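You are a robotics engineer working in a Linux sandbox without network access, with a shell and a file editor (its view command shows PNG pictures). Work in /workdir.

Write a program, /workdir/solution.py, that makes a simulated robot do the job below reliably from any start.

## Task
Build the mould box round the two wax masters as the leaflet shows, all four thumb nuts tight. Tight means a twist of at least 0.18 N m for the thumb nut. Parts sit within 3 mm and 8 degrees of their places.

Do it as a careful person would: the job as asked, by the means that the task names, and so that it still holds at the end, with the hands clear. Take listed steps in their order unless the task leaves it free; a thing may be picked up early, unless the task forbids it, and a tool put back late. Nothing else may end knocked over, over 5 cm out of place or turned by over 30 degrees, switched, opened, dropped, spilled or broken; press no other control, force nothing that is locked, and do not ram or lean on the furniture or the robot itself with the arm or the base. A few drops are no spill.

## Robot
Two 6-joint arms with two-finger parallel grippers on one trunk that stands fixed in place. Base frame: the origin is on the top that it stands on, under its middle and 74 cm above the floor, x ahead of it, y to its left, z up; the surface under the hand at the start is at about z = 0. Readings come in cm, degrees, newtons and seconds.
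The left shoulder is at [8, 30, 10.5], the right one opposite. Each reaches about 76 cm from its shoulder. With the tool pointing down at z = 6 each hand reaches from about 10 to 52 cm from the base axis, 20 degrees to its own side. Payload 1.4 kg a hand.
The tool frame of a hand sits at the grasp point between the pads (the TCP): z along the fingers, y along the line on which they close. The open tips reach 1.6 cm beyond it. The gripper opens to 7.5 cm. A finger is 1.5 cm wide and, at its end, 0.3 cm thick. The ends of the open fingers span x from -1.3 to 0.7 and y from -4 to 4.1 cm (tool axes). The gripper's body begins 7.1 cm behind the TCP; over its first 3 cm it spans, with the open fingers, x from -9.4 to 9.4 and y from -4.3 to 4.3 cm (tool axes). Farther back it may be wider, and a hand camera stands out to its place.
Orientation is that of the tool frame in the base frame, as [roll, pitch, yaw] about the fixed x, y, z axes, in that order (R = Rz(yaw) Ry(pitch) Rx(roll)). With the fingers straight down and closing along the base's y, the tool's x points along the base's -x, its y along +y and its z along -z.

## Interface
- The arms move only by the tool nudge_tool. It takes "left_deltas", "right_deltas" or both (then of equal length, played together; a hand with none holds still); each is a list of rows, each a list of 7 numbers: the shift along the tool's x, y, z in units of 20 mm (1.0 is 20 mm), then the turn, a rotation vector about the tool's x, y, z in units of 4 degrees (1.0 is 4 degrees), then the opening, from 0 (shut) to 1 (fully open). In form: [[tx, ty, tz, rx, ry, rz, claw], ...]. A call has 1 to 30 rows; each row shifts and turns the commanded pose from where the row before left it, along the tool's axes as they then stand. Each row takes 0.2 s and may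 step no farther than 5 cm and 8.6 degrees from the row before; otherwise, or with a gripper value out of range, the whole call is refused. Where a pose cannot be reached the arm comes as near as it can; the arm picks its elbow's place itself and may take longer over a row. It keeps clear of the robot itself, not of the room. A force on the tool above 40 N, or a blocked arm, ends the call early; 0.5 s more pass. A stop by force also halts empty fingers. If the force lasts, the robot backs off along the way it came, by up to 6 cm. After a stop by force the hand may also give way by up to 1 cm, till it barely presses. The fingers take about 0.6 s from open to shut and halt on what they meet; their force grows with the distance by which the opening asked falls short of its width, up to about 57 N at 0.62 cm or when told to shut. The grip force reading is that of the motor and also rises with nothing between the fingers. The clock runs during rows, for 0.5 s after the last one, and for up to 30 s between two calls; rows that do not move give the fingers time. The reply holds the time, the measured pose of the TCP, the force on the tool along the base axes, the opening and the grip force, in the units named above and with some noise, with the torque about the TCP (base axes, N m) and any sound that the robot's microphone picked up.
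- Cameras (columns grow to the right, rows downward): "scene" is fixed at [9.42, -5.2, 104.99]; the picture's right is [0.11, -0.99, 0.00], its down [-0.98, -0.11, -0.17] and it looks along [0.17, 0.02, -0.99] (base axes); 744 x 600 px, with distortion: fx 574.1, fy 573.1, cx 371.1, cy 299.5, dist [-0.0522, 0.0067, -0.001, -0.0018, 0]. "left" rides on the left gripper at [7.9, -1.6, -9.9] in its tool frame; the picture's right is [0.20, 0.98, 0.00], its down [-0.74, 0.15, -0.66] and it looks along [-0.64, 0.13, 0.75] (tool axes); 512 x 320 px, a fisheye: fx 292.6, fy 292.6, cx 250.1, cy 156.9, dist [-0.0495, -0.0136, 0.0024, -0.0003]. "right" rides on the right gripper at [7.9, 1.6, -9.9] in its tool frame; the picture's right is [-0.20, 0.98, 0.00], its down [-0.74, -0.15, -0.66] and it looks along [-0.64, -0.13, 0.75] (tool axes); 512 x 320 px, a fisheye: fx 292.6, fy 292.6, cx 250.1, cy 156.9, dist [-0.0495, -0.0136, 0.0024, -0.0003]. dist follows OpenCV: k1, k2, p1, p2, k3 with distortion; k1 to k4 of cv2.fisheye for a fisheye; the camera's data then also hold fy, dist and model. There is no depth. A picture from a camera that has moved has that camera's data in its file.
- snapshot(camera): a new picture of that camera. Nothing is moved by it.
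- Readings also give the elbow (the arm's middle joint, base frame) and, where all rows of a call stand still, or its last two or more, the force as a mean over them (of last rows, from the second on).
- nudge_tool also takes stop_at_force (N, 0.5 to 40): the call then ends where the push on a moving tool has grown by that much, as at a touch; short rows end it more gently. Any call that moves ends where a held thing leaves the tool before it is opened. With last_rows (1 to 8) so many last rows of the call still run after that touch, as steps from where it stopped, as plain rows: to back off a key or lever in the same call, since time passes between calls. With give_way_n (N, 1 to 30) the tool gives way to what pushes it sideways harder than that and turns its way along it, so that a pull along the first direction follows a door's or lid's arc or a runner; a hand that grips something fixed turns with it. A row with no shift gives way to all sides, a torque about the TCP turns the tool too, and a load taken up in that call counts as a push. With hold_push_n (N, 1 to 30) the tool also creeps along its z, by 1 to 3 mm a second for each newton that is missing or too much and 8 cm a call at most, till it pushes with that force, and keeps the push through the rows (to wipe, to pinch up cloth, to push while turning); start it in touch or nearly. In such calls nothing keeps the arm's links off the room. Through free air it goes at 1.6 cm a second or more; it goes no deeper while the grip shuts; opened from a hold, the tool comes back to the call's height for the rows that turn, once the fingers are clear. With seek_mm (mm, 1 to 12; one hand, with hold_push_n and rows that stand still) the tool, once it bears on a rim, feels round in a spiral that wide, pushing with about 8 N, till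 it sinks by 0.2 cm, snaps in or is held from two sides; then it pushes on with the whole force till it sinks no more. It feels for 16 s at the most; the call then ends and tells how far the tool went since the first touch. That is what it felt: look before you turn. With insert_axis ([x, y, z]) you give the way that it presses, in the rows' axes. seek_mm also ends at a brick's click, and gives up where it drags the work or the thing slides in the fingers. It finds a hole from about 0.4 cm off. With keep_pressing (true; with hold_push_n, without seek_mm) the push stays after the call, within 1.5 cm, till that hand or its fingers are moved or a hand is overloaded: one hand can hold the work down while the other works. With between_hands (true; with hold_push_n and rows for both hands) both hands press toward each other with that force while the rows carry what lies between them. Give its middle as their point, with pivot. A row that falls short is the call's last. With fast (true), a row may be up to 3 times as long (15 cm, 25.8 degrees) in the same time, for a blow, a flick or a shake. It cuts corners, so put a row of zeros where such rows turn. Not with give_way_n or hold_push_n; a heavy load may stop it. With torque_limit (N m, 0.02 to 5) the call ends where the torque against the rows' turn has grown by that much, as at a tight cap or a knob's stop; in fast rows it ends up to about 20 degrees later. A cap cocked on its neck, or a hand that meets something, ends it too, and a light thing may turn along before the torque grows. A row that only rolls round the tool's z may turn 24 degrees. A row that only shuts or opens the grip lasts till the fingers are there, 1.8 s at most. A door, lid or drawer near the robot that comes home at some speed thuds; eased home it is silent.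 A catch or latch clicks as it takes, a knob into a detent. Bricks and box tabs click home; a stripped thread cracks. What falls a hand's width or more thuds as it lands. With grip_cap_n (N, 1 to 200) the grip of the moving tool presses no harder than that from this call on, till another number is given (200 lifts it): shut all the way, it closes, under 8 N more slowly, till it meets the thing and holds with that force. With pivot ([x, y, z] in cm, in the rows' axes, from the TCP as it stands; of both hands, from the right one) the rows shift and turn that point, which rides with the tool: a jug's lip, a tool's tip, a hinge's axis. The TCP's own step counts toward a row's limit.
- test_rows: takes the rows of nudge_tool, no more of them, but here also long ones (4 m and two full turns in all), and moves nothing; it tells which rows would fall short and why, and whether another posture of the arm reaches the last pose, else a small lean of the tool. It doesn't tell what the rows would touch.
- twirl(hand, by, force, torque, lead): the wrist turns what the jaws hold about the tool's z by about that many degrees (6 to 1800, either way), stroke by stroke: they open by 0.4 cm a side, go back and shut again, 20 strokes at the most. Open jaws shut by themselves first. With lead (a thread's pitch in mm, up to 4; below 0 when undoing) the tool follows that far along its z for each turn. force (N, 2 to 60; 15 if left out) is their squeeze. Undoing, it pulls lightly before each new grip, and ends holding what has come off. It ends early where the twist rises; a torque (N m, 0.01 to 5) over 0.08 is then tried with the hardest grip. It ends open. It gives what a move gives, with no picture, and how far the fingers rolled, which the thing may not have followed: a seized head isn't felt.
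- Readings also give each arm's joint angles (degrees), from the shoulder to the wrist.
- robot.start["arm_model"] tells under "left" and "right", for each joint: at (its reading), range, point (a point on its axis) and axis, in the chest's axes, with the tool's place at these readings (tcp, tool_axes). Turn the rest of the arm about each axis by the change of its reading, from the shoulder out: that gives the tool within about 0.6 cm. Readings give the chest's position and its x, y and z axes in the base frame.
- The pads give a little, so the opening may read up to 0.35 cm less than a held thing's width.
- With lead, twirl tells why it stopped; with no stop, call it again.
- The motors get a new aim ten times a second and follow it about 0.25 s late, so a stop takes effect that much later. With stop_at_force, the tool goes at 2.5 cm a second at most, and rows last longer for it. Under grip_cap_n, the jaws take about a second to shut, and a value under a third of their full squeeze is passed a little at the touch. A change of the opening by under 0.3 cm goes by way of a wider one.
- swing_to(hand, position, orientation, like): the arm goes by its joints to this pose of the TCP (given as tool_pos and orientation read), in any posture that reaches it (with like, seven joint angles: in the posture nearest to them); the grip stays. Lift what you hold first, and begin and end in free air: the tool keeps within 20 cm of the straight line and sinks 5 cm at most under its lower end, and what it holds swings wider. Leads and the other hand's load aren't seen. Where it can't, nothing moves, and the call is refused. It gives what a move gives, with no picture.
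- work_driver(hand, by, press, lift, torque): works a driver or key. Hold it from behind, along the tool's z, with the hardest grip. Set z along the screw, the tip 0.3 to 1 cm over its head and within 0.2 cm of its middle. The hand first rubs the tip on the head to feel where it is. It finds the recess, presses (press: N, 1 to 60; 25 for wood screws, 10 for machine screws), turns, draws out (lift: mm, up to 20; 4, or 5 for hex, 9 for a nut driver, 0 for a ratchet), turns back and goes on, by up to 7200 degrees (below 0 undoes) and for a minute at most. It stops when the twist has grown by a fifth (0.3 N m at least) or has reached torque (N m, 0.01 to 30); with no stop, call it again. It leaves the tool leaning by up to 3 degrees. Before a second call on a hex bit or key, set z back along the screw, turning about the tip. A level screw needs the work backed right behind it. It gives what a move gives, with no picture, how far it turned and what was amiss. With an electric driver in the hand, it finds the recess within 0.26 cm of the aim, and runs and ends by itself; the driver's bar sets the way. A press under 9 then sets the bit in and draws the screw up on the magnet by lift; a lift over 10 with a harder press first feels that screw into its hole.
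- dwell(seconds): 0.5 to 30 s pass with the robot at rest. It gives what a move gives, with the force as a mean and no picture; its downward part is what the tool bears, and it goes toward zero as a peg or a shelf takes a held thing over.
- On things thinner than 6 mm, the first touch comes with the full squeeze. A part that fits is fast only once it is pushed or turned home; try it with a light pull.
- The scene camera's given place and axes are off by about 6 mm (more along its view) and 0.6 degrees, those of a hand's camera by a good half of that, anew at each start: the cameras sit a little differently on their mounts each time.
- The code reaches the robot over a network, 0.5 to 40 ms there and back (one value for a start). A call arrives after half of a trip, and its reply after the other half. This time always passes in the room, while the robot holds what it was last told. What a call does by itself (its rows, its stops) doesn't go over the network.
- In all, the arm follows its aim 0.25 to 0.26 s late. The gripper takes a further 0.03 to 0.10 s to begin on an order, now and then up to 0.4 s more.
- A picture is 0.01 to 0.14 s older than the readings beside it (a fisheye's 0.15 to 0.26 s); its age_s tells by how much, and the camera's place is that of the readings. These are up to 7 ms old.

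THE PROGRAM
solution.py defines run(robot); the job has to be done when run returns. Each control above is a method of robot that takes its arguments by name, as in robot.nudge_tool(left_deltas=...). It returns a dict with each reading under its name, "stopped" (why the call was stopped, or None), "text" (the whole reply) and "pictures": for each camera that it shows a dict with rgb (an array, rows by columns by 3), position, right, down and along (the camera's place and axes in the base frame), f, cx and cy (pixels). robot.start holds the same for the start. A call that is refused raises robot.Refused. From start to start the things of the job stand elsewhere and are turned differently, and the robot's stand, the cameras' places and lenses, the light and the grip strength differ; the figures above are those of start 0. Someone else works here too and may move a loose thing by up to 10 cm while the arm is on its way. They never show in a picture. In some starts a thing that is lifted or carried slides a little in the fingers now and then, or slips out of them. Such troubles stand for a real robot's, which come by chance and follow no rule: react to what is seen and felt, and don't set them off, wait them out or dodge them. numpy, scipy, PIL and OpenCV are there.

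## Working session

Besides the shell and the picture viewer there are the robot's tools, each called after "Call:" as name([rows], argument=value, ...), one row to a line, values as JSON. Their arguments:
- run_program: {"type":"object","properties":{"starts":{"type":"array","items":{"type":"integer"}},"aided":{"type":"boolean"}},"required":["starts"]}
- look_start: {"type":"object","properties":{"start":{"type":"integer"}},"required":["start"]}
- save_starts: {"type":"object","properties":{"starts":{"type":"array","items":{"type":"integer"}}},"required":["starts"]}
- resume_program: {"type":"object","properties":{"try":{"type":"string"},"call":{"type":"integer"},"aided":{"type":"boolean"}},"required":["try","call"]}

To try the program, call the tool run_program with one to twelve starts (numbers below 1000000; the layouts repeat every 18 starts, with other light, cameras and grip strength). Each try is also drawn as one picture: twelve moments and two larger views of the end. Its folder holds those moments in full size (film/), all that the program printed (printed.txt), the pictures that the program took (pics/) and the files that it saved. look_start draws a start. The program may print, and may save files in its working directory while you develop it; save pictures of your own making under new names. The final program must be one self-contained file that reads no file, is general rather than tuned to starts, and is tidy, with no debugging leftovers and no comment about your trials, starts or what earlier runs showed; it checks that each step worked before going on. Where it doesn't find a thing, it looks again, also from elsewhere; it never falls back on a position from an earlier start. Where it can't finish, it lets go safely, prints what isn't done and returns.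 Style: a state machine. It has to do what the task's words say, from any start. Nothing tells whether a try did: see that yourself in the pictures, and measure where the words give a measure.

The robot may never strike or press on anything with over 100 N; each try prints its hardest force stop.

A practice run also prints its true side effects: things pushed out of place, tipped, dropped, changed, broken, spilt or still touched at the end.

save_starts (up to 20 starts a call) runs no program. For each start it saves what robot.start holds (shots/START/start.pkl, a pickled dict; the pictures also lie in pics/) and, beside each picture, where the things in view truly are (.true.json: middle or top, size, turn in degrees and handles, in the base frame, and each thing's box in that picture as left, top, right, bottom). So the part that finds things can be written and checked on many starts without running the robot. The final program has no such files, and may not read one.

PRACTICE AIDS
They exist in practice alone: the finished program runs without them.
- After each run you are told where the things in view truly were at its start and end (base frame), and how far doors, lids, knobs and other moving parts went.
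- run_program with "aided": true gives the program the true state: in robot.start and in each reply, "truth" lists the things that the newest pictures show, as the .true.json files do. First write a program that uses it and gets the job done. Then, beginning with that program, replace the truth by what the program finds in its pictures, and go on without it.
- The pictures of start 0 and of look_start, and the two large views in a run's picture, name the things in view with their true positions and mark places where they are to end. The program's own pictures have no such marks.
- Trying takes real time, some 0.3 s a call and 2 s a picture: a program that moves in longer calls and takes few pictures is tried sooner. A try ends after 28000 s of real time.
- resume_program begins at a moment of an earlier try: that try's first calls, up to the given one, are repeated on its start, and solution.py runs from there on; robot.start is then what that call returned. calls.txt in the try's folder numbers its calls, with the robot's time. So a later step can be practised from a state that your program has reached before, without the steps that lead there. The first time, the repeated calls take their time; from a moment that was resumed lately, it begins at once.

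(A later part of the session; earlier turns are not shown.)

```bash
cd /workdir/dev; cat src/p8*
```

```text
# ======================================================================================
# The job: a state machine. Each state does one step, checks it, and returns the next state.
# ======================================================================================

MOST_TROUBLES, MOST_SEARCHES = 30, 3
AIMS = [(0, 0), (0, 0), (0.17, 0), (-0.17, 0), (0, 0.17), (0, -0.17), (0.33, 0), (-0.33, 0)]
WALL_AIMS = [(0.2, 0), (0.38, 0), (0.02, 0), (0.2, 0.12), (0.2, -0.12), (0.55, 0), (-0.15, 0)]
SPIN_HEIGHT, SPIN_GAP, SPIN_SQUEEZE = 2.1, NUT.width + 1.4, 25
SNUG_TWIST, TIGHT_TWIST = 0.1, 0.33
ASKEW = rad(20)


@dataclass
class Task:
    """One carry of a thing: to its seat or, with none, to a place on the table that suits the next grip."""
    cost: float
    arm: Arm
    thing: Thing
    hold: np.ndarray                # the tool in the frame of the grip
    yaw: float                      # of that frame, before the carry; the fingers square up a post that stands askew of it
    goal: np.ndarray                # that frame afterwards, in the plate's frame
    seat: Seat = None
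    sweep: float = 0.0              # by which the hand can turn a nut there
    gripped: np.ndarray = None      # the thing in the tool's frame, as long as it does not slide
    failures: int = 0

    @property
    def frame(self):
        """The thing's pose, turned as near to the planned yaw as its shape allows."""
        turn, step = self.yaw - heading(self.thing.T), 2 * np.pi / self.thing.kind.folds
        return self.thing.T @ pose(rz(turn if self.thing.kind.folds > 4 else round(turn / step) * step))

    @property
    def tool(self):
        turn = (self.yaw - heading(self.frame) + np.pi) % (2 * np.pi) - np.pi
        return self.frame @ pose(rz(round(turn / ASKEW) * ASKEW if self.thing.kind is POST else 0)) @ self.hold


class Job(Cell):
    def __init__(self, robot):
        super().__init__(robot)
        self.arm, self.task = self.arms["left"], None
        self.troubles, self.searches, self.shunned, self.retried = 0, 0, [], False

    def step(self, state):
        try:
            return state()
        except (Trouble, self.robot.Refused) as trouble:
            print("%s: %s" % (state.__name__, str(trouble)[:70]))
            note("TROUBLE", trouble)  # dev
            self.troubles += 1
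            return self.recover if self.troubles < MOST_TROUBLES else self.finish

    # ---- getting to know the table ----

    def survey(self):
        """Finds where the cameras sit, and takes pictures of the whole table."""
        for arm in self.arms.values():
            self.park(arm)
            for yaw in (-30, 30, -60, 60):
                if arm.find_mount():
                    break
                self.travel(arm, tool_pose((28, 20 * SIDES[arm.side], 18), yaw))
            else:
                raise Trouble("the fingers do not show")
            self.park(arm)
        self.want(np.ones(len(SPOTS)))
        while self.look_out(self.arm):
            self.arm = self.arms[self.shots[-1].side]
        return self.find_plate

    def find_plate(self):
        views = [self.view(shot) for shot in self.shots]
        T = find_rectangle(views, "grey", PLATE_TOP, (14, 18), range(-40, 41, 4), 0.3, CELLS[..., 0] < 46)
        if T is None:
            raise Trouble("the plate does not show")
        self.calibration.guess_plate(T, 2.0, 3.0)
        return self.calibrate

    def calibrate(self):
        """Has each hand look at the plate from the sides that tell most about its errors."""
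        calibration = self.calibration
        for arm in (self.arm, self.other(self.arm)):
            self.arm, boxes, views = self.use(arm), self.obstacles(arm), []
            for yaw, tilt, distance in product(range(-150, 151, 20), (0, 12, 24, 36), (21, 26)):
                T = viewpoint(calibration.plate[:3, 3] + Z, yaw, tilt, distance)
                q, margin = arm.joints(T)
                if margin > 5 and arm_room(arm.side, q, T, hand_points(arm.side, FULL_GAP), boxes) > 1.3:
                    views.append((T, q))
            good = 0
            while good < 6 and views:
                told = [np.linalg.slogdet(calibration.plate_doubt(arm.side, q, arm.play))[1] - (1 if good else 8) * np.abs(q - arm.q).max()
                        for _, q in views]
                self.travel(arm, views.pop(int(np.argmax(told)))[0])
                self.shots.append(self.shoot(arm))
                good += self.sight(arm, self.shots[-1], (45, 30, 24, 24, 12, 12)[good])
            if good < 6:
                raise Trouble("the plate does not show well")
        return self.take_stock

    def take_stock(self):
        views = [self.view(shot) for shot in self.shots]
        leaflet = find_rectangle(views, "grey", 0, (4, 42), range(-20, 21, 2), 0.15, CELLS[..., 0] > 46)
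        if leaflet is None:
            raise Trouble("the leaflet does not show")
        self.things, self.plate_known = [Thing(LEAFLET, leaflet)], True
        self.room = [side_wall(left_edge(views) - 1), block(20, 300, 0, 100, 81)]
        for shot in self.shots:
            self.notice(self.view(shot))
        self.find_large()
        note("stock", self.calibration.x[-3:], leaflet[:2, 3], left_edge(views), [(t.kind.name, t.place[:2].round(1).tolist()) for t in self.things])  # dev
        self.want(np.ones(len(SPOTS)))
        return self.choose

    def search(self):
        """Looks for what is missing: first near where it was, then everywhere."""
        shot = self.look_out(self.arm)
        if shot is None:
            self.searches += 1
            self.want(np.random.default_rng(self.searches).random(len(SPOTS)) ** 3)
            return self.choose
        self.arm = self.arms[shot.side]
        self.notice(self.view(shot))
        self.find_large()
        return self.choose

    def lose(self, thing, place):
        if thing in self.things:
            self.things.remove(thing)
        self.held, self.searches = None, 0
        self.want(np.exp(-norm(SPOTS[:, :2] - place[:2], axis=1) ** 2 / 120) + 0.01)

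    # ---- choosing ----

    def choose(self):
        """Picks the next thing to do in the first step of the leaflet that is not done."""
        seats = next(([seat for seat in step if not seat.done] for step in self.steps if not all(seat.done for seat in step)), None)
        if seats is None:
            return self.finish if self.retried else self.doubt_nuts
        if any(seat.filled for seat in seats):
            return self.reach_nut
        if self.missing() and self.searches < MOST_SEARCHES:
            return self.search
        things = [thing for thing in self.things if any(thing.kind is seat.kind for seat in seats)]
        takes = [self.takes(thing) for thing in things]
        puts = [self.puts(seat.kind, self.pose_of(seat), seat) for seat in seats]
        tasks = [[self.join(thing, take, put, seat) for seat, put in zip(seats, puts)] for thing, take in zip(things, takes)]
        costs = np.array([[task.cost if task else 30 + 30 * (thing.kind is not seat.kind) for task, seat in zip(row, seats)]
                          for row, thing in zip(tasks, things)]).reshape(len(things), len(seats))
        for i, k in sorted(zip(*linear_sum_assignment(costs)), key=lambda pair: costs[pair]):
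            self.task = tasks[i][k] or self.relay(things[i], takes[i], seats[k], puts[k])
            if self.task:
                task = self.task  # dev
                note("task", task.thing.kind.name, task.thing.place, task.arm.side, "cost %.1f tilt %d" % (task.cost, 180 - lean(task.hold)), task.goal[:3, 3], "sweep %d" % deg(task.sweep), "seat" if task.seat else "RELAY")  # dev
                return self.approach
        return self.finish

    def dislike(self, arm, T):
        return 3 * sum(side == arm.side and near(T, bad, 2, 18) for side, bad in self.shunned)

    def takes(self, thing):
        """For each arm and hold, the cost and the frame of the best grip on a thing."""
        found, slack = {}, (0, 1, -1) if thing.kind is POST else (0,)
        for arm in self.arms.values():
            boxes = self.obstacles(arm, thing)
            frames = [(T @ pose(rz(by * ASKEW)), 2 * abs(by)) for T in turns_of(thing.kind, thing.T) for by in slack]
            for k, (hold, cost) in enumerate(thing.kind.holds):
                found[arm, k] = min(((cost + askew + taking_strain(arm, thing.kind, T @ hold, boxes) + self.dislike(arm, T @ hold), T)
                                     for T, askew in frames), key=lambda option: option[0])
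        return found

    def puts(self, kind, goal, seat=None, but=None):
        """For each arm and hold, the cost, the frame and the sweep of the best way to put such a thing down there."""
        found = {}
        for arm in self.arms.values():
            boxes = self.obstacles(arm, but)
            for k, (hold, _) in enumerate(kind.holds):
                if seat and kind is NUT:
                    first, last = spin_range(arm, goal[:3, 3], hold, boxes)
                    T = upright(*goal[:3, 3], first)
                    options = [(4 / (first - last) if first - last > 0.8 else np.inf, T, first - last)]
                else:
                    options = [(putting_strain(arm, kind, T @ hold, boxes), T, 0.0) for T in turns_of(kind, goal)]
                found[arm, k] = min(((cost + self.dislike(arm, T @ hold), T, sweep) for cost, T, sweep in options), key=lambda option: option[0])
        return found

    def join(self, thing, takes, puts, seat=None):
        """The cheapest task in which one hold does for taking and for putting, or None."""
        if seat and seat.kind is not thing.kind:
            return None
        cost, (arm, k) = min(((takes[key][0] + puts[key][0] + 0.3 * (key[0] is not self.arm), key) for key in takes), key=lambda option: option[0])
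        goal = inv(self.calibration.plate) @ puts[arm, k][1]
        return None if cost == np.inf else Task(cost, arm, thing, thing.kind.holds[k][0], heading(takes[arm, k][1]), goal, seat, puts[arm, k][2])

    def free_places(self, thing):
        """Poses on the table with room for a thing and the fingers, those between the arms first."""
        boxes = [box for box in self.obstacles(self.arm, thing) if box.bounds[0][2] < 5]
        size = max(norm(box.points(20)[:, :2], axis=1).max() for box in thing.kind.boxes)
        places = SPOTS[np.min([box.distance(SPOTS - 1.5 * Z) for box in boxes], axis=0) > size + 2.5]
        return [upright(x, y) for x, y, _ in sorted(places, key=lambda place: norm(place[:2] - (22, 0)))]

    def relay(self, thing, takes, seat, puts):
        """A task that brings a thing to where a grip for its seat can be had, or None."""
        if seat.kind is not thing.kind or thing.kind in WALLS:
            return None
        found = []
        for T in self.free_places(thing)[:40]:
            task = self.join(thing, takes, self.puts(thing.kind, T, but=thing))
            self.things.remove(thing)
            onward = task and self.join(thing, self.takes(Thing(thing.kind, T)), puts, seat)
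            self.things.append(thing)
            if onward:
                found.append((task.cost + onward.cost, task))
                if len(found) == 4:
                    break
        return min(found, key=lambda option: option[0], default=(0, None))[1]

    # ---- fetching ----

    def approach(self):
        """Goes over the thing and sees whether it is still there."""
        task = self.task
        arm, thing, planned = self.use(task.arm), task.thing, task.tool
        self.arm = arm
        arm.set_gap(thing.kind.width + thing.kind.room)
        self.travel(arm, backed(arm, planned, 6))
        arm.settle(backed(arm, planned, 6), within=0.2, tries=2)
        view = self.view(self.shoot(arm))
        thing.trust = 0.0
        self.notice(view)
        if thing not in self.things or not self.locate(arm, view, thing, 20):
            self.lose(thing, thing.place)
            raise Trouble("the %s is not where it was" % thing.kind.name)
        if not near(planned, task.tool, 2.5, 15) or taking_strain(arm, thing.kind, task.tool, self.obstacles(arm, thing)) == np.inf:
            raise Trouble("the %s lies otherwise than planned" % thing.kind.name)
        return self.grip

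    def grip(self):
        task, arm = self.task, self.arm
        thing, kind = task.thing, task.thing.kind
        if not near(arm.T, backed(arm, task.tool, 6), 0.5, 4):
            self.expect(arm.slide(backed(arm, task.tool, 5)))
        self.expect(arm.slide(within_reach(arm, task.tool)))
        arm.settle(within_reach(arm, task.tool), within=0.1, tries=2)
        if not self.locate(arm, self.view(self.shoot(arm)), thing, 10):
            raise Trouble("the %s is not between the fingers" % kind.name)
        arm.settle(within_reach(arm, task.tool), within=0.1, tries=2)
        off = inv(arm.T) @ task.tool
        arm.send([arm.command] * 5, gap=0, grip_cap_n=kind.squeeze)
        note("gap", arm.gap, "off", off[:3, 3])  # dev
        if abs(arm.gap - kind.width) > 0.4:
            arm.set_gap(kind.width + kind.room)
            raise Trouble("the fingers missed the %s" % kind.name)
        turn = inv(task.frame) @ thing.T
        task.gripped = pose(ry(np.arctan2(off[0, 2], off[2, 2])), off[:3, 3] * [1, 0, 1]) @ inv(task.hold) @ turn
        task.goal = task.goal @ turn
        self.things.remove(thing)
        self.held = Thing(kind, task.gripped)
        return self.lift

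    def lift(self):
        arm = self.arm
        above = within_reach(arm, moved(arm.T, 2 * Z))
        self.expect(arm.trace(straight(arm.T, above, 1) + straight(above, backed(arm, above, 4.5))))
        self.check_hold(self.shoot(arm))
        return self.carry

    def holding(self):
        return abs(self.arm.gap - self.held.kind.width) < (0.25 if self.held.kind in WALLS else 0.6)

    def pinches(self, T):
        """Whether the held thing, if it lay at T, would still be between the fingertips."""
        return min(box.at(T).distance(apply(self.arm.T, 1.3 * Z)[None])[0] for box in self.held.kind.boxes) < 0.3

    def check_hold(self, shot):
        """Measures how the thing lies in the fingers, also if it has slid."""
        task, arm, held = self.task, self.arm, self.held
        if not self.holding():
            raise Trouble("the %s has left the fingers" % held.kind.name)
        view, A = self.view(shot), carry_over(held.T)

        def fit(guess, doubt, search, start):
            return fit_edges(view, held.kind.held_edges or held.kind.edges, guess, A @ doubt @ A.T, search, (6, 4, 3, 2, 2), view.hiders, start)

        firm = spread([0.15, 0.05, 0.08 if held.kind in WALLS else 0.15], [0.7, 0.7, 4 if held.kind is ROSE else 0.7])
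        stayed = fit(arm.T @ task.gripped, firm, 0, arm.T @ held.T)
        pad, turns = pose(None, 0.8 * Z), (0, 9, -9, 18, -18) if stayed.agreement < 0.7 else (0,)
        guesses = [moved(arm.T @ pad @ pose(ry(rad(turn))) @ inv(pad) @ task.gripped, -depth * Z)
< truncated lines 291-326 >
...f not task.seat:
            return self.set_down
        self.take_aim()
        return self.tilt_in if kind in WALLS else self.slip_on

    # ---- putting ----

    def set_down(self):
        """Puts the thing on the table."""
        arm = self.arm
        shot = self.shoot(arm)
        self.check_hold(shot)
        self.expect(arm.slide(self.tool_for(0.6 * Z)))
        arm.lead(self.tool_for(0.6 * Z), [self.tool_for(z * Z) for z in (0.2, -0.2, -0.6)])
        self.height()  # dev
        T = arm.T @ self.held.T
        self.things.append(Thing(self.held.kind, upright(*T[:2, 3], self.task.goal[2, 3], heading(T))))
        self.let_go(6)
        return self.choose

    def let_go(self, rise):
        arm = self.arm
        arm.set_gap(self.held.kind.width + 0.9)
        self.held = None
        self.expect(arm.slide(moved(arm.T, rise * Z)))

    def slip_on(self):
        """Lowers a part with a hole over its pin or studs, aiming anew each time that it is held up."""
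        arm, kind, seat = self.arm, self.held.kind, self.task.seat
        entry = kind.entry - seat.proud
        for aim in AIMS:
            def at(z):
                return self.tool_for(z * Z + rz(heading(arm_pose)) @ np.r_[aim, 0])

            arm_pose = arm.T
            self.expect(arm.slide(at(entry + 0.6)))
            self.take_aim()
            arm.settle(at(entry + 0.5), self.held.place)
            self.height()  # dev
            arm.steer(at(entry + 0.5), [at(entry + z) for z in (0.2, -0.1, -0.4)], self.held.place)
            self.height()  # dev
            self.expect(arm.lead(at(entry - 0.4), [at(entry - 0.9)]))
            if kind is NUT:
                if self.height() < 0.35 and self.start_thread(at(entry - 0.9)):
                    return self.release
            elif self.height() < entry - 0.3 and self.push_home(at, entry - 0.9):
                return self.release
            self.shoot(arm)  # dev
            note("RETRY")  # dev
        raise Trouble("the %s does not go on" % kind.name)

    def push_home(self, at, start):
        """Lowers a part that has entered its guides, through the poses at(height); harder if it sticks."""
        arm = self.arm
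        self.expect(arm.lead(at(start), [at(z) for z in np.linspace(start - 0.2, -0.7, 3 + int(abs(start) * 1.5))]))
        if self.height() < 0.3:
            return True
        self.expect(arm.lead(at(-0.7), [at(max(-0.7, self.height() - 1))]))
        self.check_hold(self.shoot(arm))
        if lean(arm.T @ self.held.T) > 6 or self.height() > self.held.kind.caught:
            return False
        self.expect(arm.lead(at(max(-0.7, self.height() - 1)), [at(z) for z in (-0.7, -1.3, -1.9, -1.9, -1.3, -0.5)]))
        return True

    def start_thread(self, start):
        """Turns the nut on its stud under a light push, and tries it with a light pull."""
        arm, sweep, axis = self.arm, self.task.sweep, pose(None, (self.calibration.plate @ self.task.goal)[:3, 3])
        poses = [axis @ pose(rz(-sweep * share)) @ inv(axis) @ start for share in eased(int(deg(sweep) / 11) + 2)]
        self.expect(arm.lead(start, poses, fast=True))
        before = self.height()
        note("   twist", arm.twist)  # dev
        arm.lead(poses[-1], [moved(poses[-1], z * Z) for z in (0.8, 1.5, 1.5)])
        if self.height() - before < 0.6:
            arm.lead(moved(poses[-1], 1.5 * Z), [moved(poses[-1], 0.5 * Z)])
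            return True
        self.expect(arm.slide(moved(arm.T, Z)))
        self.expect(arm.trace([axis @ pose(rz(sweep * share)) @ inv(axis) @ arm.T for share in eased(int(deg(sweep) / 5) + 2)]))
        return False

    def tilt_in(self):
        """Sets the wall's near corner in its groove, pushes it along, levels the wall and lowers it."""
        arm, held = self.arm, self.held
        half = held.kind.boxes[0].half[0]
        for inset, aside in WALL_AIMS:
            goal = self.calibration.plate @ self.task.goal
            end = np.copysign(1, (inv(goal) @ arm.T)[0, 0])
            corner, tilt = np.array([end * half, 0, 0]), 0.95 / (2 * half)

            def at(inward, z, share):
                return goal @ pose(ry(end * tilt * share), corner + (-end * inward, aside * share, z)) @ pose(None, -corner) @ inv(held.T)

            point, free = apply(held.T, corner), arm.push
            self.expect(arm.lead(arm.T, [at(inset, 4.95, 1)]))
            arm.settle(at(inset, 4.95, 1), point, within=0.06)
            arm.steer(at(inset, 4.95, 1), [at(inset, z, 1) for z in (4.6, 4.25, 3.9)], point)
            note("   corner", apply(inv(goal) @ arm.T @ held.T, corner) - corner)  # dev
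            self.shoot(arm)  # dev
            arm.lead(at(inset, 3.9, 1), [at(-0.35, 3.9, 1)])
            arm.steer(at(-0.35, 3.9, 1), [at(-0.35, 3.9, 0.4), at(-0.35, 3.7, 0), at(0, 3.2, 0)], point, 0)
            if self.height() + 0.15 * (arm.push - free) < 4.3 and self.push_home(lambda z: at(0, z, 0), 3.2):
                return self.release
            self.shoot(arm)  # dev
            note("RETRY")  # dev
            self.expect(arm.slide(moved(arm.T, self.to_clear() * Z)))
            self.take_aim()
        raise Trouble("the %s does not go in" % held.kind.name)

    def release(self):
        if not self.holding():
            raise Trouble("the %s has left the fingers" % self.held.kind.name)
        self.let_go(self.held.kind.rise)
        return self.inspect

    def inspect(self):
        """Sees that a part sits in its seat. A wall's height shows only from the side."""
        task, arm, kind = self.task, self.arm, self.task.seat.kind
        if kind in WALLS:
            aside = [moved(arm.T, by * SIDES[arm.side] * arm.T[:3, 1]) for by in (-3.5, 6.5)]
            self.expect(arm.slide(max(aside, key=lambda T: min(arm.joints(T)[1], 3))))
        shot = self.shoot(arm)
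        self.sight(arm, shot)
        view, goal = self.view(shot), self.calibration.plate @ task.goal
        doubt = spread([0.1, 0.06, 0.3], [1, 2, 1]) if kind in WALLS else spread([0.12, 0.12, 0.2], [1.5, 1.5, 10 if kind is ROSE else 2])
        fit = max((fit_edges(view, kind.edges, moved(goal, z * Z), doubt, 0, (6, 4, 3, 2, 2), view.hiders)
                   for z in np.arange(0, kind.caught + 1, 0.5)), key=lambda fit: fit.agreement - 0.05 * (fit.T - goal)[2, 3])
        note("PLACED %s %.2f share %.2f" % (kind.name, fit.agreement, fit.share), (fit.T - goal)[:3, 3], "lean %.1f" % lean(fit.T))  # dev
        if fit.agreement < 0.4:
            self.lose(task.thing, goal[:3, 3])
            raise Trouble("the %s is not in its seat" % kind.name)
        if (fit.T - goal)[2, 3] > 0.45 and kind is not NUT:
            task.failures += 1
            if task.failures < 4:
                self.press_down(fit.T)
                return self.inspect
            print("The %s does not sink into its seat." % kind.name)
            return self.finish
        task.seat.filled = True
        return self.choose

    def press_down(self, T):
        """Pushes on a part at T with the tips of the fingers, on both sides of a post's stud."""
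        arm, task, kind = self.arm, self.task, self.task.seat.kind
        tool = T @ inv(task.gripped)
        top = np.r_[tool[:2, 3], max(box.at(T).bounds[1][2] for box in kind.boxes)]
        tool = moved(tool, top - apply(tool, 1.6 * Z))
        arm.set_gap(1.2 if kind is POST else 0.1)
        self.expect(arm.slide(moved(tool, (arm.T - tool)[2, 3] * Z)))
        above = arm.T
        self.expect(arm.slide(moved(tool, 0.5 * Z)))
        arm.lead(arm.T, [moved(tool, z * Z) for z in np.linspace(0, task.goal[2, 3] - T[2, 3] - 1.2, 8)])
        self.expect(arm.slide(above))
        arm.set_gap(kind.width + 0.9)

    # ---- tightening ----

    def reach_nut(self):
        """Sets the open fingers round a loose nut, with the hand and lean that can turn it farthest."""
        seat = min((seat for seat in self.seats if seat.filled and seat.loose), key=lambda seat: norm(self.pose_of(seat)[:3, 3] - self.arm.T[:3, 3]))
        nut, tasks = Thing(NUT, self.pose_of(seat)), []
        seat.filled = False
        for arm, tilt in product(self.arms.values(), (0, 10, 20, 30)):
            hold = tool_pose(SPIN_HEIGHT * Z, 0, tilt)
            first, last = spin_range(arm, (self.calibration.plate @ seat.T)[:3, 3], hold, self.obstacles(arm))
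            sweep = min(first - last, 2 * np.pi if seat.proud else 2.0)
            tasks.append(Task(2 * tilt + 30 * (arm is not self.arm) - deg(sweep), arm, nut, hold, (first + last + sweep) / 2, seat.T, seat, sweep))
        seat.filled = True
        task = self.task = min(tasks, key=lambda task: task.cost)
        note("spin", task.arm.side, "tilt %d" % (180 - lean(task.hold)), deg(task.yaw), deg(task.sweep))  # dev
        arm = self.arm = self.use(task.arm)
        arm.set_gap(SPIN_GAP)
        self.travel(arm, moved(self.round_nut(0), 3 * Z))
        self.sight(arm, self.shoot(arm))
        self.expect(arm.slide(self.round_nut(0)))
        arm.settle(self.round_nut(0), within=0.1, tries=2)
        return self.spin if seat.proud else self.tighten

    def round_nut(self, turn):
        """The tool's pose at the nut, so far into its clockwise sweep."""
        return upright(*self.pose_of(self.task.seat)[:3, 3], self.task.yaw - turn) @ self.task.hold

    def turn_to(self, turn, pace=15, **options):
        """Sweeps the hand round the nut at pace degrees a row. Returns why it was stopped, or None."""
        middle = self.task.sweep / 2
        now = middle - heading(inv(self.round_nut(middle) @ inv(self.task.hold)) @ self.arm.T @ inv(self.task.hold))
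        shares = eased(int(deg(abs(turn - now)) / pace) + 2)
        return self.arm.trace([self.round_nut(now + (turn - now) * share) for share in shares], fast=True, **options)

    def measure_nut(self):
        """Corrects by how much the nut stands above its seat."""
        seat = self.task.seat
        seat.filled = False
        view = self.view(self.shoot(self.arm))
        seat.filled = True
        fit = fit_edges(view, nut_edges, self.pose_of(seat), spread([0.05, 0.05, 0.3], [1, 1, 1]), 6, (5, 3, 2, 2))
        note("   nut %.2f" % fit.agreement, (fit.T - self.calibration.plate @ seat.T)[:3, 3])  # dev
        if fit.agreement > 0.45:
            seat.proud = max(0.0, (seat.proud + fit.T[2, 3] - seat.T[2, 3]) / 2)

    def spin(self):
        """Runs the nut down stroke by stroke, with a light grip, till the twist begins to rise."""
        task, arm, seat = self.task, self.arm, self.task.seat
        twists = []
        for _ in range(int(1.6 * THREAD_START / THREAD_PITCH * 2 * np.pi / task.sweep) + 2):
            stopped = self.turn_to(task.sweep, 15 if seat.proud > 0.2 else 8, free=False, gap=0, grip_cap_n=SPIN_SQUEEZE, torque_limit=SNUG_TWIST)
            twists.append(arm.twist)
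            note("   stroke", arm.twist, "gap", arm.gap, arm.T[:3, 3] - self.round_nut(0)[:3, 3], arm.reply[arm.side + "_ft_force"], arm.reply["clock"])  # dev
            if abs(arm.gap - NUT.width) > 0.4:
                raise Trouble("the fingers came off the nut")
            seat.proud = max(0.0, seat.proud - (0 if stopped else THREAD_PITCH * task.sweep / (2 * np.pi)))
            self.expect(self.turn_to(0, gap=SPIN_GAP))
            self.measure_nut()
            if seat.proud < 0.25 and (stopped or abs(twists[-1] - np.median(twists)) > SNUG_TWIST):
                return self.tighten
        raise Trouble("the nut does not run down")

    def tighten(self):
        """Turns the nut with the hardest grip, a little at a time, till its twist is well over what is asked."""
        task, arm, seat = self.task, self.arm, self.task.seat
        start, frees = max(0.2, task.sweep / 2 - 0.5), []
        self.expect(self.turn_to(start - 0.18))
        for turn in (start - 0.12, start - 0.06, start):
            self.expect(arm.trace([self.round_nut(turn)], free=False))
            frees.append(arm.twist)
        arm.send([arm.command] * 4, gap=0, grip_cap_n=200)
        twists = [0.0]
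        for turn in np.arange(start, task.sweep, rad(4))[1:20]:
            self.expect(arm.trace([self.round_nut(turn)], free=False))
            twists.append(arm.twist - np.mean(frees))
            note("   tighten %.0f %.2f" % (deg(turn - start), twists[-1]), frees, "turned %.1f" % deg(step_between(self.round_nut(start), arm.T)[5]), arm.gap)  # dev
            if twists[-1] > TIGHT_TWIST or abs(arm.gap - NUT.width) > 0.4:
                break
        gripped = abs(arm.gap - NUT.width) < 0.4
        arm.set_gap(SPIN_GAP)
        if not gripped:
            raise Trouble("the fingers came off the nut")
        if twists[-1] < TIGHT_TWIST:
            task.failures += 1
            if task.failures > 8:
                raise Trouble("the nut does not get tight")
            self.expect(self.turn_to(0))
            return self.spin if twists[-1] < SNUG_TWIST else self.tighten
        seat.proud, seat.loose = 0.0, False
        self.measure_nut()  # dev
        seat.proud = 0.0  # dev
        self.expect(arm.slide(moved(arm.T, 3 * Z)))
        return self.choose

    def doubt_nuts(self):
        """Has the earlier nuts tried again, since a later one may have drawn the frame down."""
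        for seat in self.steps[-1]:
            seat.loose = seat is not self.task.seat
        self.retried = True
        return self.choose

    # ---- when a step has not worked ----

    def recover(self):
        """Brings the hand up into free air, and goes on from what it then holds."""
        arm, task = self.arm, self.task
        self.shoot(arm)  # dev
        if not self.plate_known:
            return self.survey
        if self.held and not self.holding():
            if task.seat and norm((arm.T - self.tool_for())[:2, 3]) < 1.5:
                self.let_go(self.to_clear())
                return self.inspect
            self.lose(task.thing, arm.T[:3, 3])
        elif task and task.thing in self.things:
            self.shunned.append((arm.side, task.tool))
        if not self.held and arm.claw == 0:
            arm.set_gap(SPIN_GAP)
        if arm.T[2, 3] < 14:
            arm.slide(within_reach(arm, moved(arm.T, min(6, 14 - arm.T[2, 3]) * Z)))
        if not self.held:
            return self.choose
        task.failures += 1
        if task.seat and task.failures > 1 and self.held.kind not in WALLS:
            task.goal, task.seat = inv(self.calibration.plate) @ task.thing.T, None
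        return self.carry

    def finish(self):
        """Parks the arms and tells what is left undone."""
        for arm in (self.arm, self.other(self.arm)):
            try:
                self.park(arm)
            except Trouble:
                pass
        left = [seat.kind.name for seat in self.seats if not seat.done]
        print("Not done: " + ", ".join(left) if left else "The mould box is built and its nuts are tight.")


def run(robot):
    job = Job(robot)
    state = job.survey
    while state:
        state = job.step(state)
```

```bash
cd /workdir/dev; sed -n 286,330p src/p8*; cat src/p7*
```

```text
        firm = spread([0.15, 0.05, 0.08 if held.kind in WALLS else 0.15], [0.7, 0.7, 4 if held.kind is ROSE else 0.7])
        stayed = fit(arm.T @ task.gripped, firm, 0, arm.T @ held.T)
        pad, turns = pose(None, 0.8 * Z), (0, 9, -9, 18, -18) if stayed.agreement < 0.7 else (0,)
        guesses = [moved(arm.T @ pad @ pose(ry(rad(turn))) @ inv(pad) @ task.gripped, -depth * Z)
                   for turn in turns for depth in np.arange(-0.5, 3.1, 0.5)]
        fits = [fit(guess, firm + spread([0.2, 0, 0.25], [0, 3, 0]), search, None) for guess in guesses if self.pinches(guess) for search in (0, 15)]
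        slid = max((fit for fit in fits if self.pinches(fit.T)), key=lambda fit: fit.agreement, default=stayed)
        for f in (stayed, slid):  # dev
            d = step_between(np.eye(4), inv(arm.T) @ f.T @ inv(task.gripped))  # dev
            note("  in hand %.2f share %.2f" % (f.agreement, f.share), (inv(arm.T) @ f.T - task.gripped)[:3, 3], deg(d[3:]), "gap", arm.gap)  # dev
        if slid.agreement > max(0.45, stayed.agreement + 0.12):
            held.T = task.gripped = inv(arm.T) @ slid.T
            note("SLID")  # dev
        elif stayed.agreement > 0.35:
            held.T = inv(arm.T) @ stayed.T

    def tool_for(self, shift=(0, 0, 0)):
        """The tool's pose at which the held thing is at its goal, shifted."""
        return moved(self.calibration.plate @ self.task.goal, shift) @ inv(self.held.T)

    def height(self):
        """Of the held thing above its goal."""
        note("   at", (inv(self.calibration.plate) @ self.arm.T @ self.held.T - self.task.goal)[:3, 3], "lean %.1f" % lean(self.arm.T @ self.held.T), self.arm.reply[self.arm.side + "_ft_force"], "gap", self.arm.gap)  # dev
        return (self.arm.T @ self.held.T)[2, 3] - self.task.goal[2, 3]

    def to_clear(self):
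        """By how much the held thing has to rise to be clear of its seat."""
        lowest = min(box.at(self.arm.T).bounds[0][2] for box in self.held.boxes)
        return max(1.0, self.task.goal[2, 3] + self.held.kind.rise - lowest)

    def take_aim(self):
        shot = self.shoot(self.arm)
        if not self.sight(self.arm, shot):
            self.sight(self.arm, shot, 12)
        self.check_hold(shot)

    def carry(self):
        task, kind = self.task, self.held.kind
        self.travel(self.arm, self.tool_for(kind.rise * Z) if task.seat else within_reach(self.arm, self.tool_for(6 * Z)))
        if not task.seat:
            return self.set_down
        self.take_aim()
        return self.tilt_in if kind in WALLS else self.slip_on



# ======================================================================================
# The cell: the arms, and all that is known of what stands round them
# ======================================================================================

ROBOT = [drum(9, 0, 100)] + [box for y in (30, -30) for box in (block(9, 20, 0, 0.6, 6, y), drum(8, 0, 12, 6, y))]
LOW_AIR = block(200, 200, 0, 4.6)


def side_wall(y):
    return block(300, 20, 0, 100, 0, y + 10)


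def viewpoint(target, yaw, tilt, distance):
    """The tool's pose at which its camera sees a target ahead of the fingers."""
    R = tool_pose((0, 0, 0), yaw, tilt)[:3, :3]
    return pose(R, target - R @ (np.array([7.9, 0, -9.9]) + distance * np.array([-0.44, 0, 0.9])))


class Trouble(Exception):
    """A step did not work."""


class Cell:
    def __init__(self, robot):
        self.robot, self.calibration = robot, Calibration()
        self.arms = {side: Arm(robot, side, self.calibration) for side in SIDES}
        self.steps = leaflet_steps()
        self.room = [block(200, 200, 0, 8.5), block(20, 200, 0, 45, 61), side_wall(42)]    # till it has been seen
        self.plate_known = False
        self.things, self.held = [], None
        self.shots, self.wanted = [], None

    @property
    def seats(self):
        return [seat for step in self.steps for seat in step]

    def pose_of(self, seat):
        return self.calibration.plate @ moved(seat.T, seat.proud * Z)

    def other(self, arm):
        return next(other for other in self.arms.values() if other is not arm)

    def fixtures(self):
        """The boxes of the robot's stand, of the plate and of what is built on it."""
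        built = [box for seat in self.seats if seat.filled for box in Thing(seat.kind, self.pose_of(seat)).boxes]
        return ROBOT + built + [box.at(self.calibration.plate) for box in PLATE_BOXES if self.plate_known]

    def obstacles(self, arm, but=None):
        """What an arm has to keep clear of while the other is parked."""
        other = self.other(arm).side
        loose = [box for thing in self.things if thing is not but for box in thing.boxes]
        return self.room + self.fixtures() + loose + arm_boxes(other, joints_for(other, self.parking(other))[0])

    # ---- moving ----

    @staticmethod
    def parking(side):
        return tool_pose((24, 33 * SIDES[side], 18), 0, 12)

    def park(self, arm):
        if not near(arm.T, self.parking(arm.side), 2, 10):
            self.travel(arm, self.parking(arm.side))

    def use(self, arm):
        self.park(self.other(arm))
        return arm

    def travel(self, arm, T):
        points = [hand_points(arm.side, round(arm.gap, 1))] + [box.points() for box in (self.held.boxes if self.held else [])]
        way = way_between(arm, T, np.vstack(points), self.obstacles(arm) + [LOW_AIR])
        if way is None:
            raise Trouble("there is no free way")
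        self.expect(arm.follow(way))

    @staticmethod
    def expect(stopped):
        if stopped:
            raise Trouble(stopped)

    # ---- seeing ----

    def shoot(self, arm):
        shot, other = arm.shoot(), self.other(arm)
        shot.hiders = arm_boxes(arm.side, arm.q)[:2] + arm_boxes(other.side, other.q)
        return shot

    def view(self, shot, clear=False):
        """A shot as a view. What stands in the way is left out, unless clear is asked for."""
        view = self.arms[shot.side].view(shot)
        view.hiders += ROBOT if clear else self.fixtures() + [box for thing in self.things if thing.kind is LEAFLET for box in thing.boxes]
        return view

    def want(self, weights):
        """Begins a new look round, with a weight for each spot of the table."""
        self.shots, self.wanted = [], weights / weights.sum()

    def look_out(self, last):
        """Takes a shot from where the wanted spots show best, by the last arm if it will do. None if little is left to see."""
        options = []
        for arm in self.arms.values():
            poses, postures, shown = lookouts(arm)
            gains = shown @ self.wanted
            merits = gains / (1 + 0.25 * np.abs(postures - arm.q).max(axis=1)) * (1 if arm is last else 0.4)
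            options += [(merits[k], arm, poses[k].astype(float), postures[k], shown[k]) for k in np.flatnonzero(gains > 0.008)]
        for _, arm, T, q, shown in sorted(options, key=lambda option: -option[0]):
            if arm_room(arm.side, q, T, hand_points(arm.side, FULL_GAP), self.obstacles(arm)) > 2:
                self.wanted = self.wanted * (1 - shown)
                if self.use(arm).gap < FULL_GAP - 0.3:
                    arm.set_gap(FULL_GAP)
                self.travel(arm, T)
                self.shots.append(self.shoot(arm))
                return self.shots[-1]
        return None

    def notice(self, view):
        """Brings the list of small things up to date with a view."""
        self.things = [thing for thing in self.things if not is_gone(view, thing)]
        for seen in small_things(view):
            known = min((thing for thing in self.things if thing.kind is seen.kind),
                        key=lambda thing: norm(thing.place - seen.place), default=None)
            off = norm(known.place - seen.place) if known else np.inf
            if off > 2.5:
                self.things.append(seen)
            elif seen.trust > 0.8 * known.trust:
                known.T, known.trust = seen.T, seen.trust

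    def find_large(self):
        """Looks in the shots for the frame and the walls, as far as they are missing."""
        for finder, kinds in ((find_frame, {FRAME}), (find_walls, set(WALLS))):
            if kinds & set(self.missing()):
                found = finder([self.view(shot) for shot in self.shots])
                if any(thing.kind in kinds for thing in found):
                    renewed = {thing.kind for thing in found}
                    self.things = [thing for thing in self.things if thing.kind not in renewed] + found

    def missing(self):
        """The kinds of which fewer are known than seats are left."""
        return list(Counter(seat.kind for seat in self.seats if not seat.filled) - Counter(thing.kind for thing in self.things))

    def assembly_edges(self, eye):
        """The edges of the plate, and of what is fixed to it well enough to steer by."""
        def bare(kind):
            return [tuple(seat.T[:2, 3]) for seat in self.seats if seat.kind is kind and not seat.filled]

        edges = [plate_edges(eye)] + [model(eye, studs) for model, studs in ((stud_edges, bare(NUT)), (shank_edges, bare(POST))) if studs]
        edges += [turned(post_edges(apply(inv(seat.T), eye)), seat.T) for seat in self.seats if seat.kind is POST and seat.filled]
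        return np.vstack(edges)

    def sight(self, arm, shot, search=0):
        """Corrects the calibration by what a new shot shows of the plate."""
        view, calibration = arm.view(shot), self.calibration
        for box in self.held.boxes if self.held else []:
            view.cover(box.points(20), arm.T)
        hiders = [box for thing in self.things for box in thing.boxes] + self.fixtures()
        fit = fit_edges(view, self.assembly_edges, calibration.plate, 4 * calibration.plate_doubt(arm.side, arm.q, arm.play),
                        search, (10, 7, 5, 3, 2, 2) if search else (5, 3, 2, 2), hiders)
        before = inv(calibration.plate) @ arm.T  # dev
        if fit.agreement > 0.55:
            calibration.learn(arm.side, arm.q, arm.play, fit)
        note("sight %.2f share %.2f" % (fit.agreement, fit.share), (inv(calibration.plate) @ arm.T - before)[:3, 3])  # dev
        return fit.agreement > 0.55

    def locate(self, arm, view, thing, search):
        """Finds the exact pose of a thing close to the hand. A wall may lean in its slot; its top is what counts."""
        kind, level = thing.kind, 0.07 + self.calibration.level_doubt(arm.side, arm.q, arm.play, thing.T)
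        top, leans = (pose(None, 3.6 * Z), rad([0, 9, -9])) if kind in WALLS else (np.eye(4), [0])
        guess, A = upright(*thing.place[:2], self.level_of(thing), heading(thing.T)), carry_over(inv(top))
        doubt = A @ spread([0.5, 0.5, level], [2 if kind in WALLS else 0.3, 0.3, 10 if kind is ROSE else 3]) @ A.T
        fit = max((fit_edges(view, kind.edges, guess @ tip, doubt, reach, (5, 3, 2, 2), view.hiders, thing.T @ tip)
                   for tip in (top @ pose(rx(by)) @ inv(top) for by in leans) for reach in (0, search // 2, search)),
                  key=lambda fit: fit.agreement - 0.06 * norm((fit.T @ top - guess @ top)[:2, 3]))
        note("locate %.2f share %.2f level %.2f z %.2f lean %.1f" % (fit.agreement, fit.share, level, fit.T[2, 3], lean(fit.T)), fit.T[:3, 3] - thing.place)  # dev
        if fit.agreement > 0.45:
            thing.T, thing.trust = upright(*(fit.T @ top)[:3, 3], heading(fit.T)) @ inv(top), sighting(view, kind, fit).trust
        return fit.agreement > 0.45

    @staticmethod
    def level_of(thing):
        return 0.8 if thing.kind in WALLS else 1.2 if thing.kind is FRAME and thing.place[2] > 0.6 else 0.0
```

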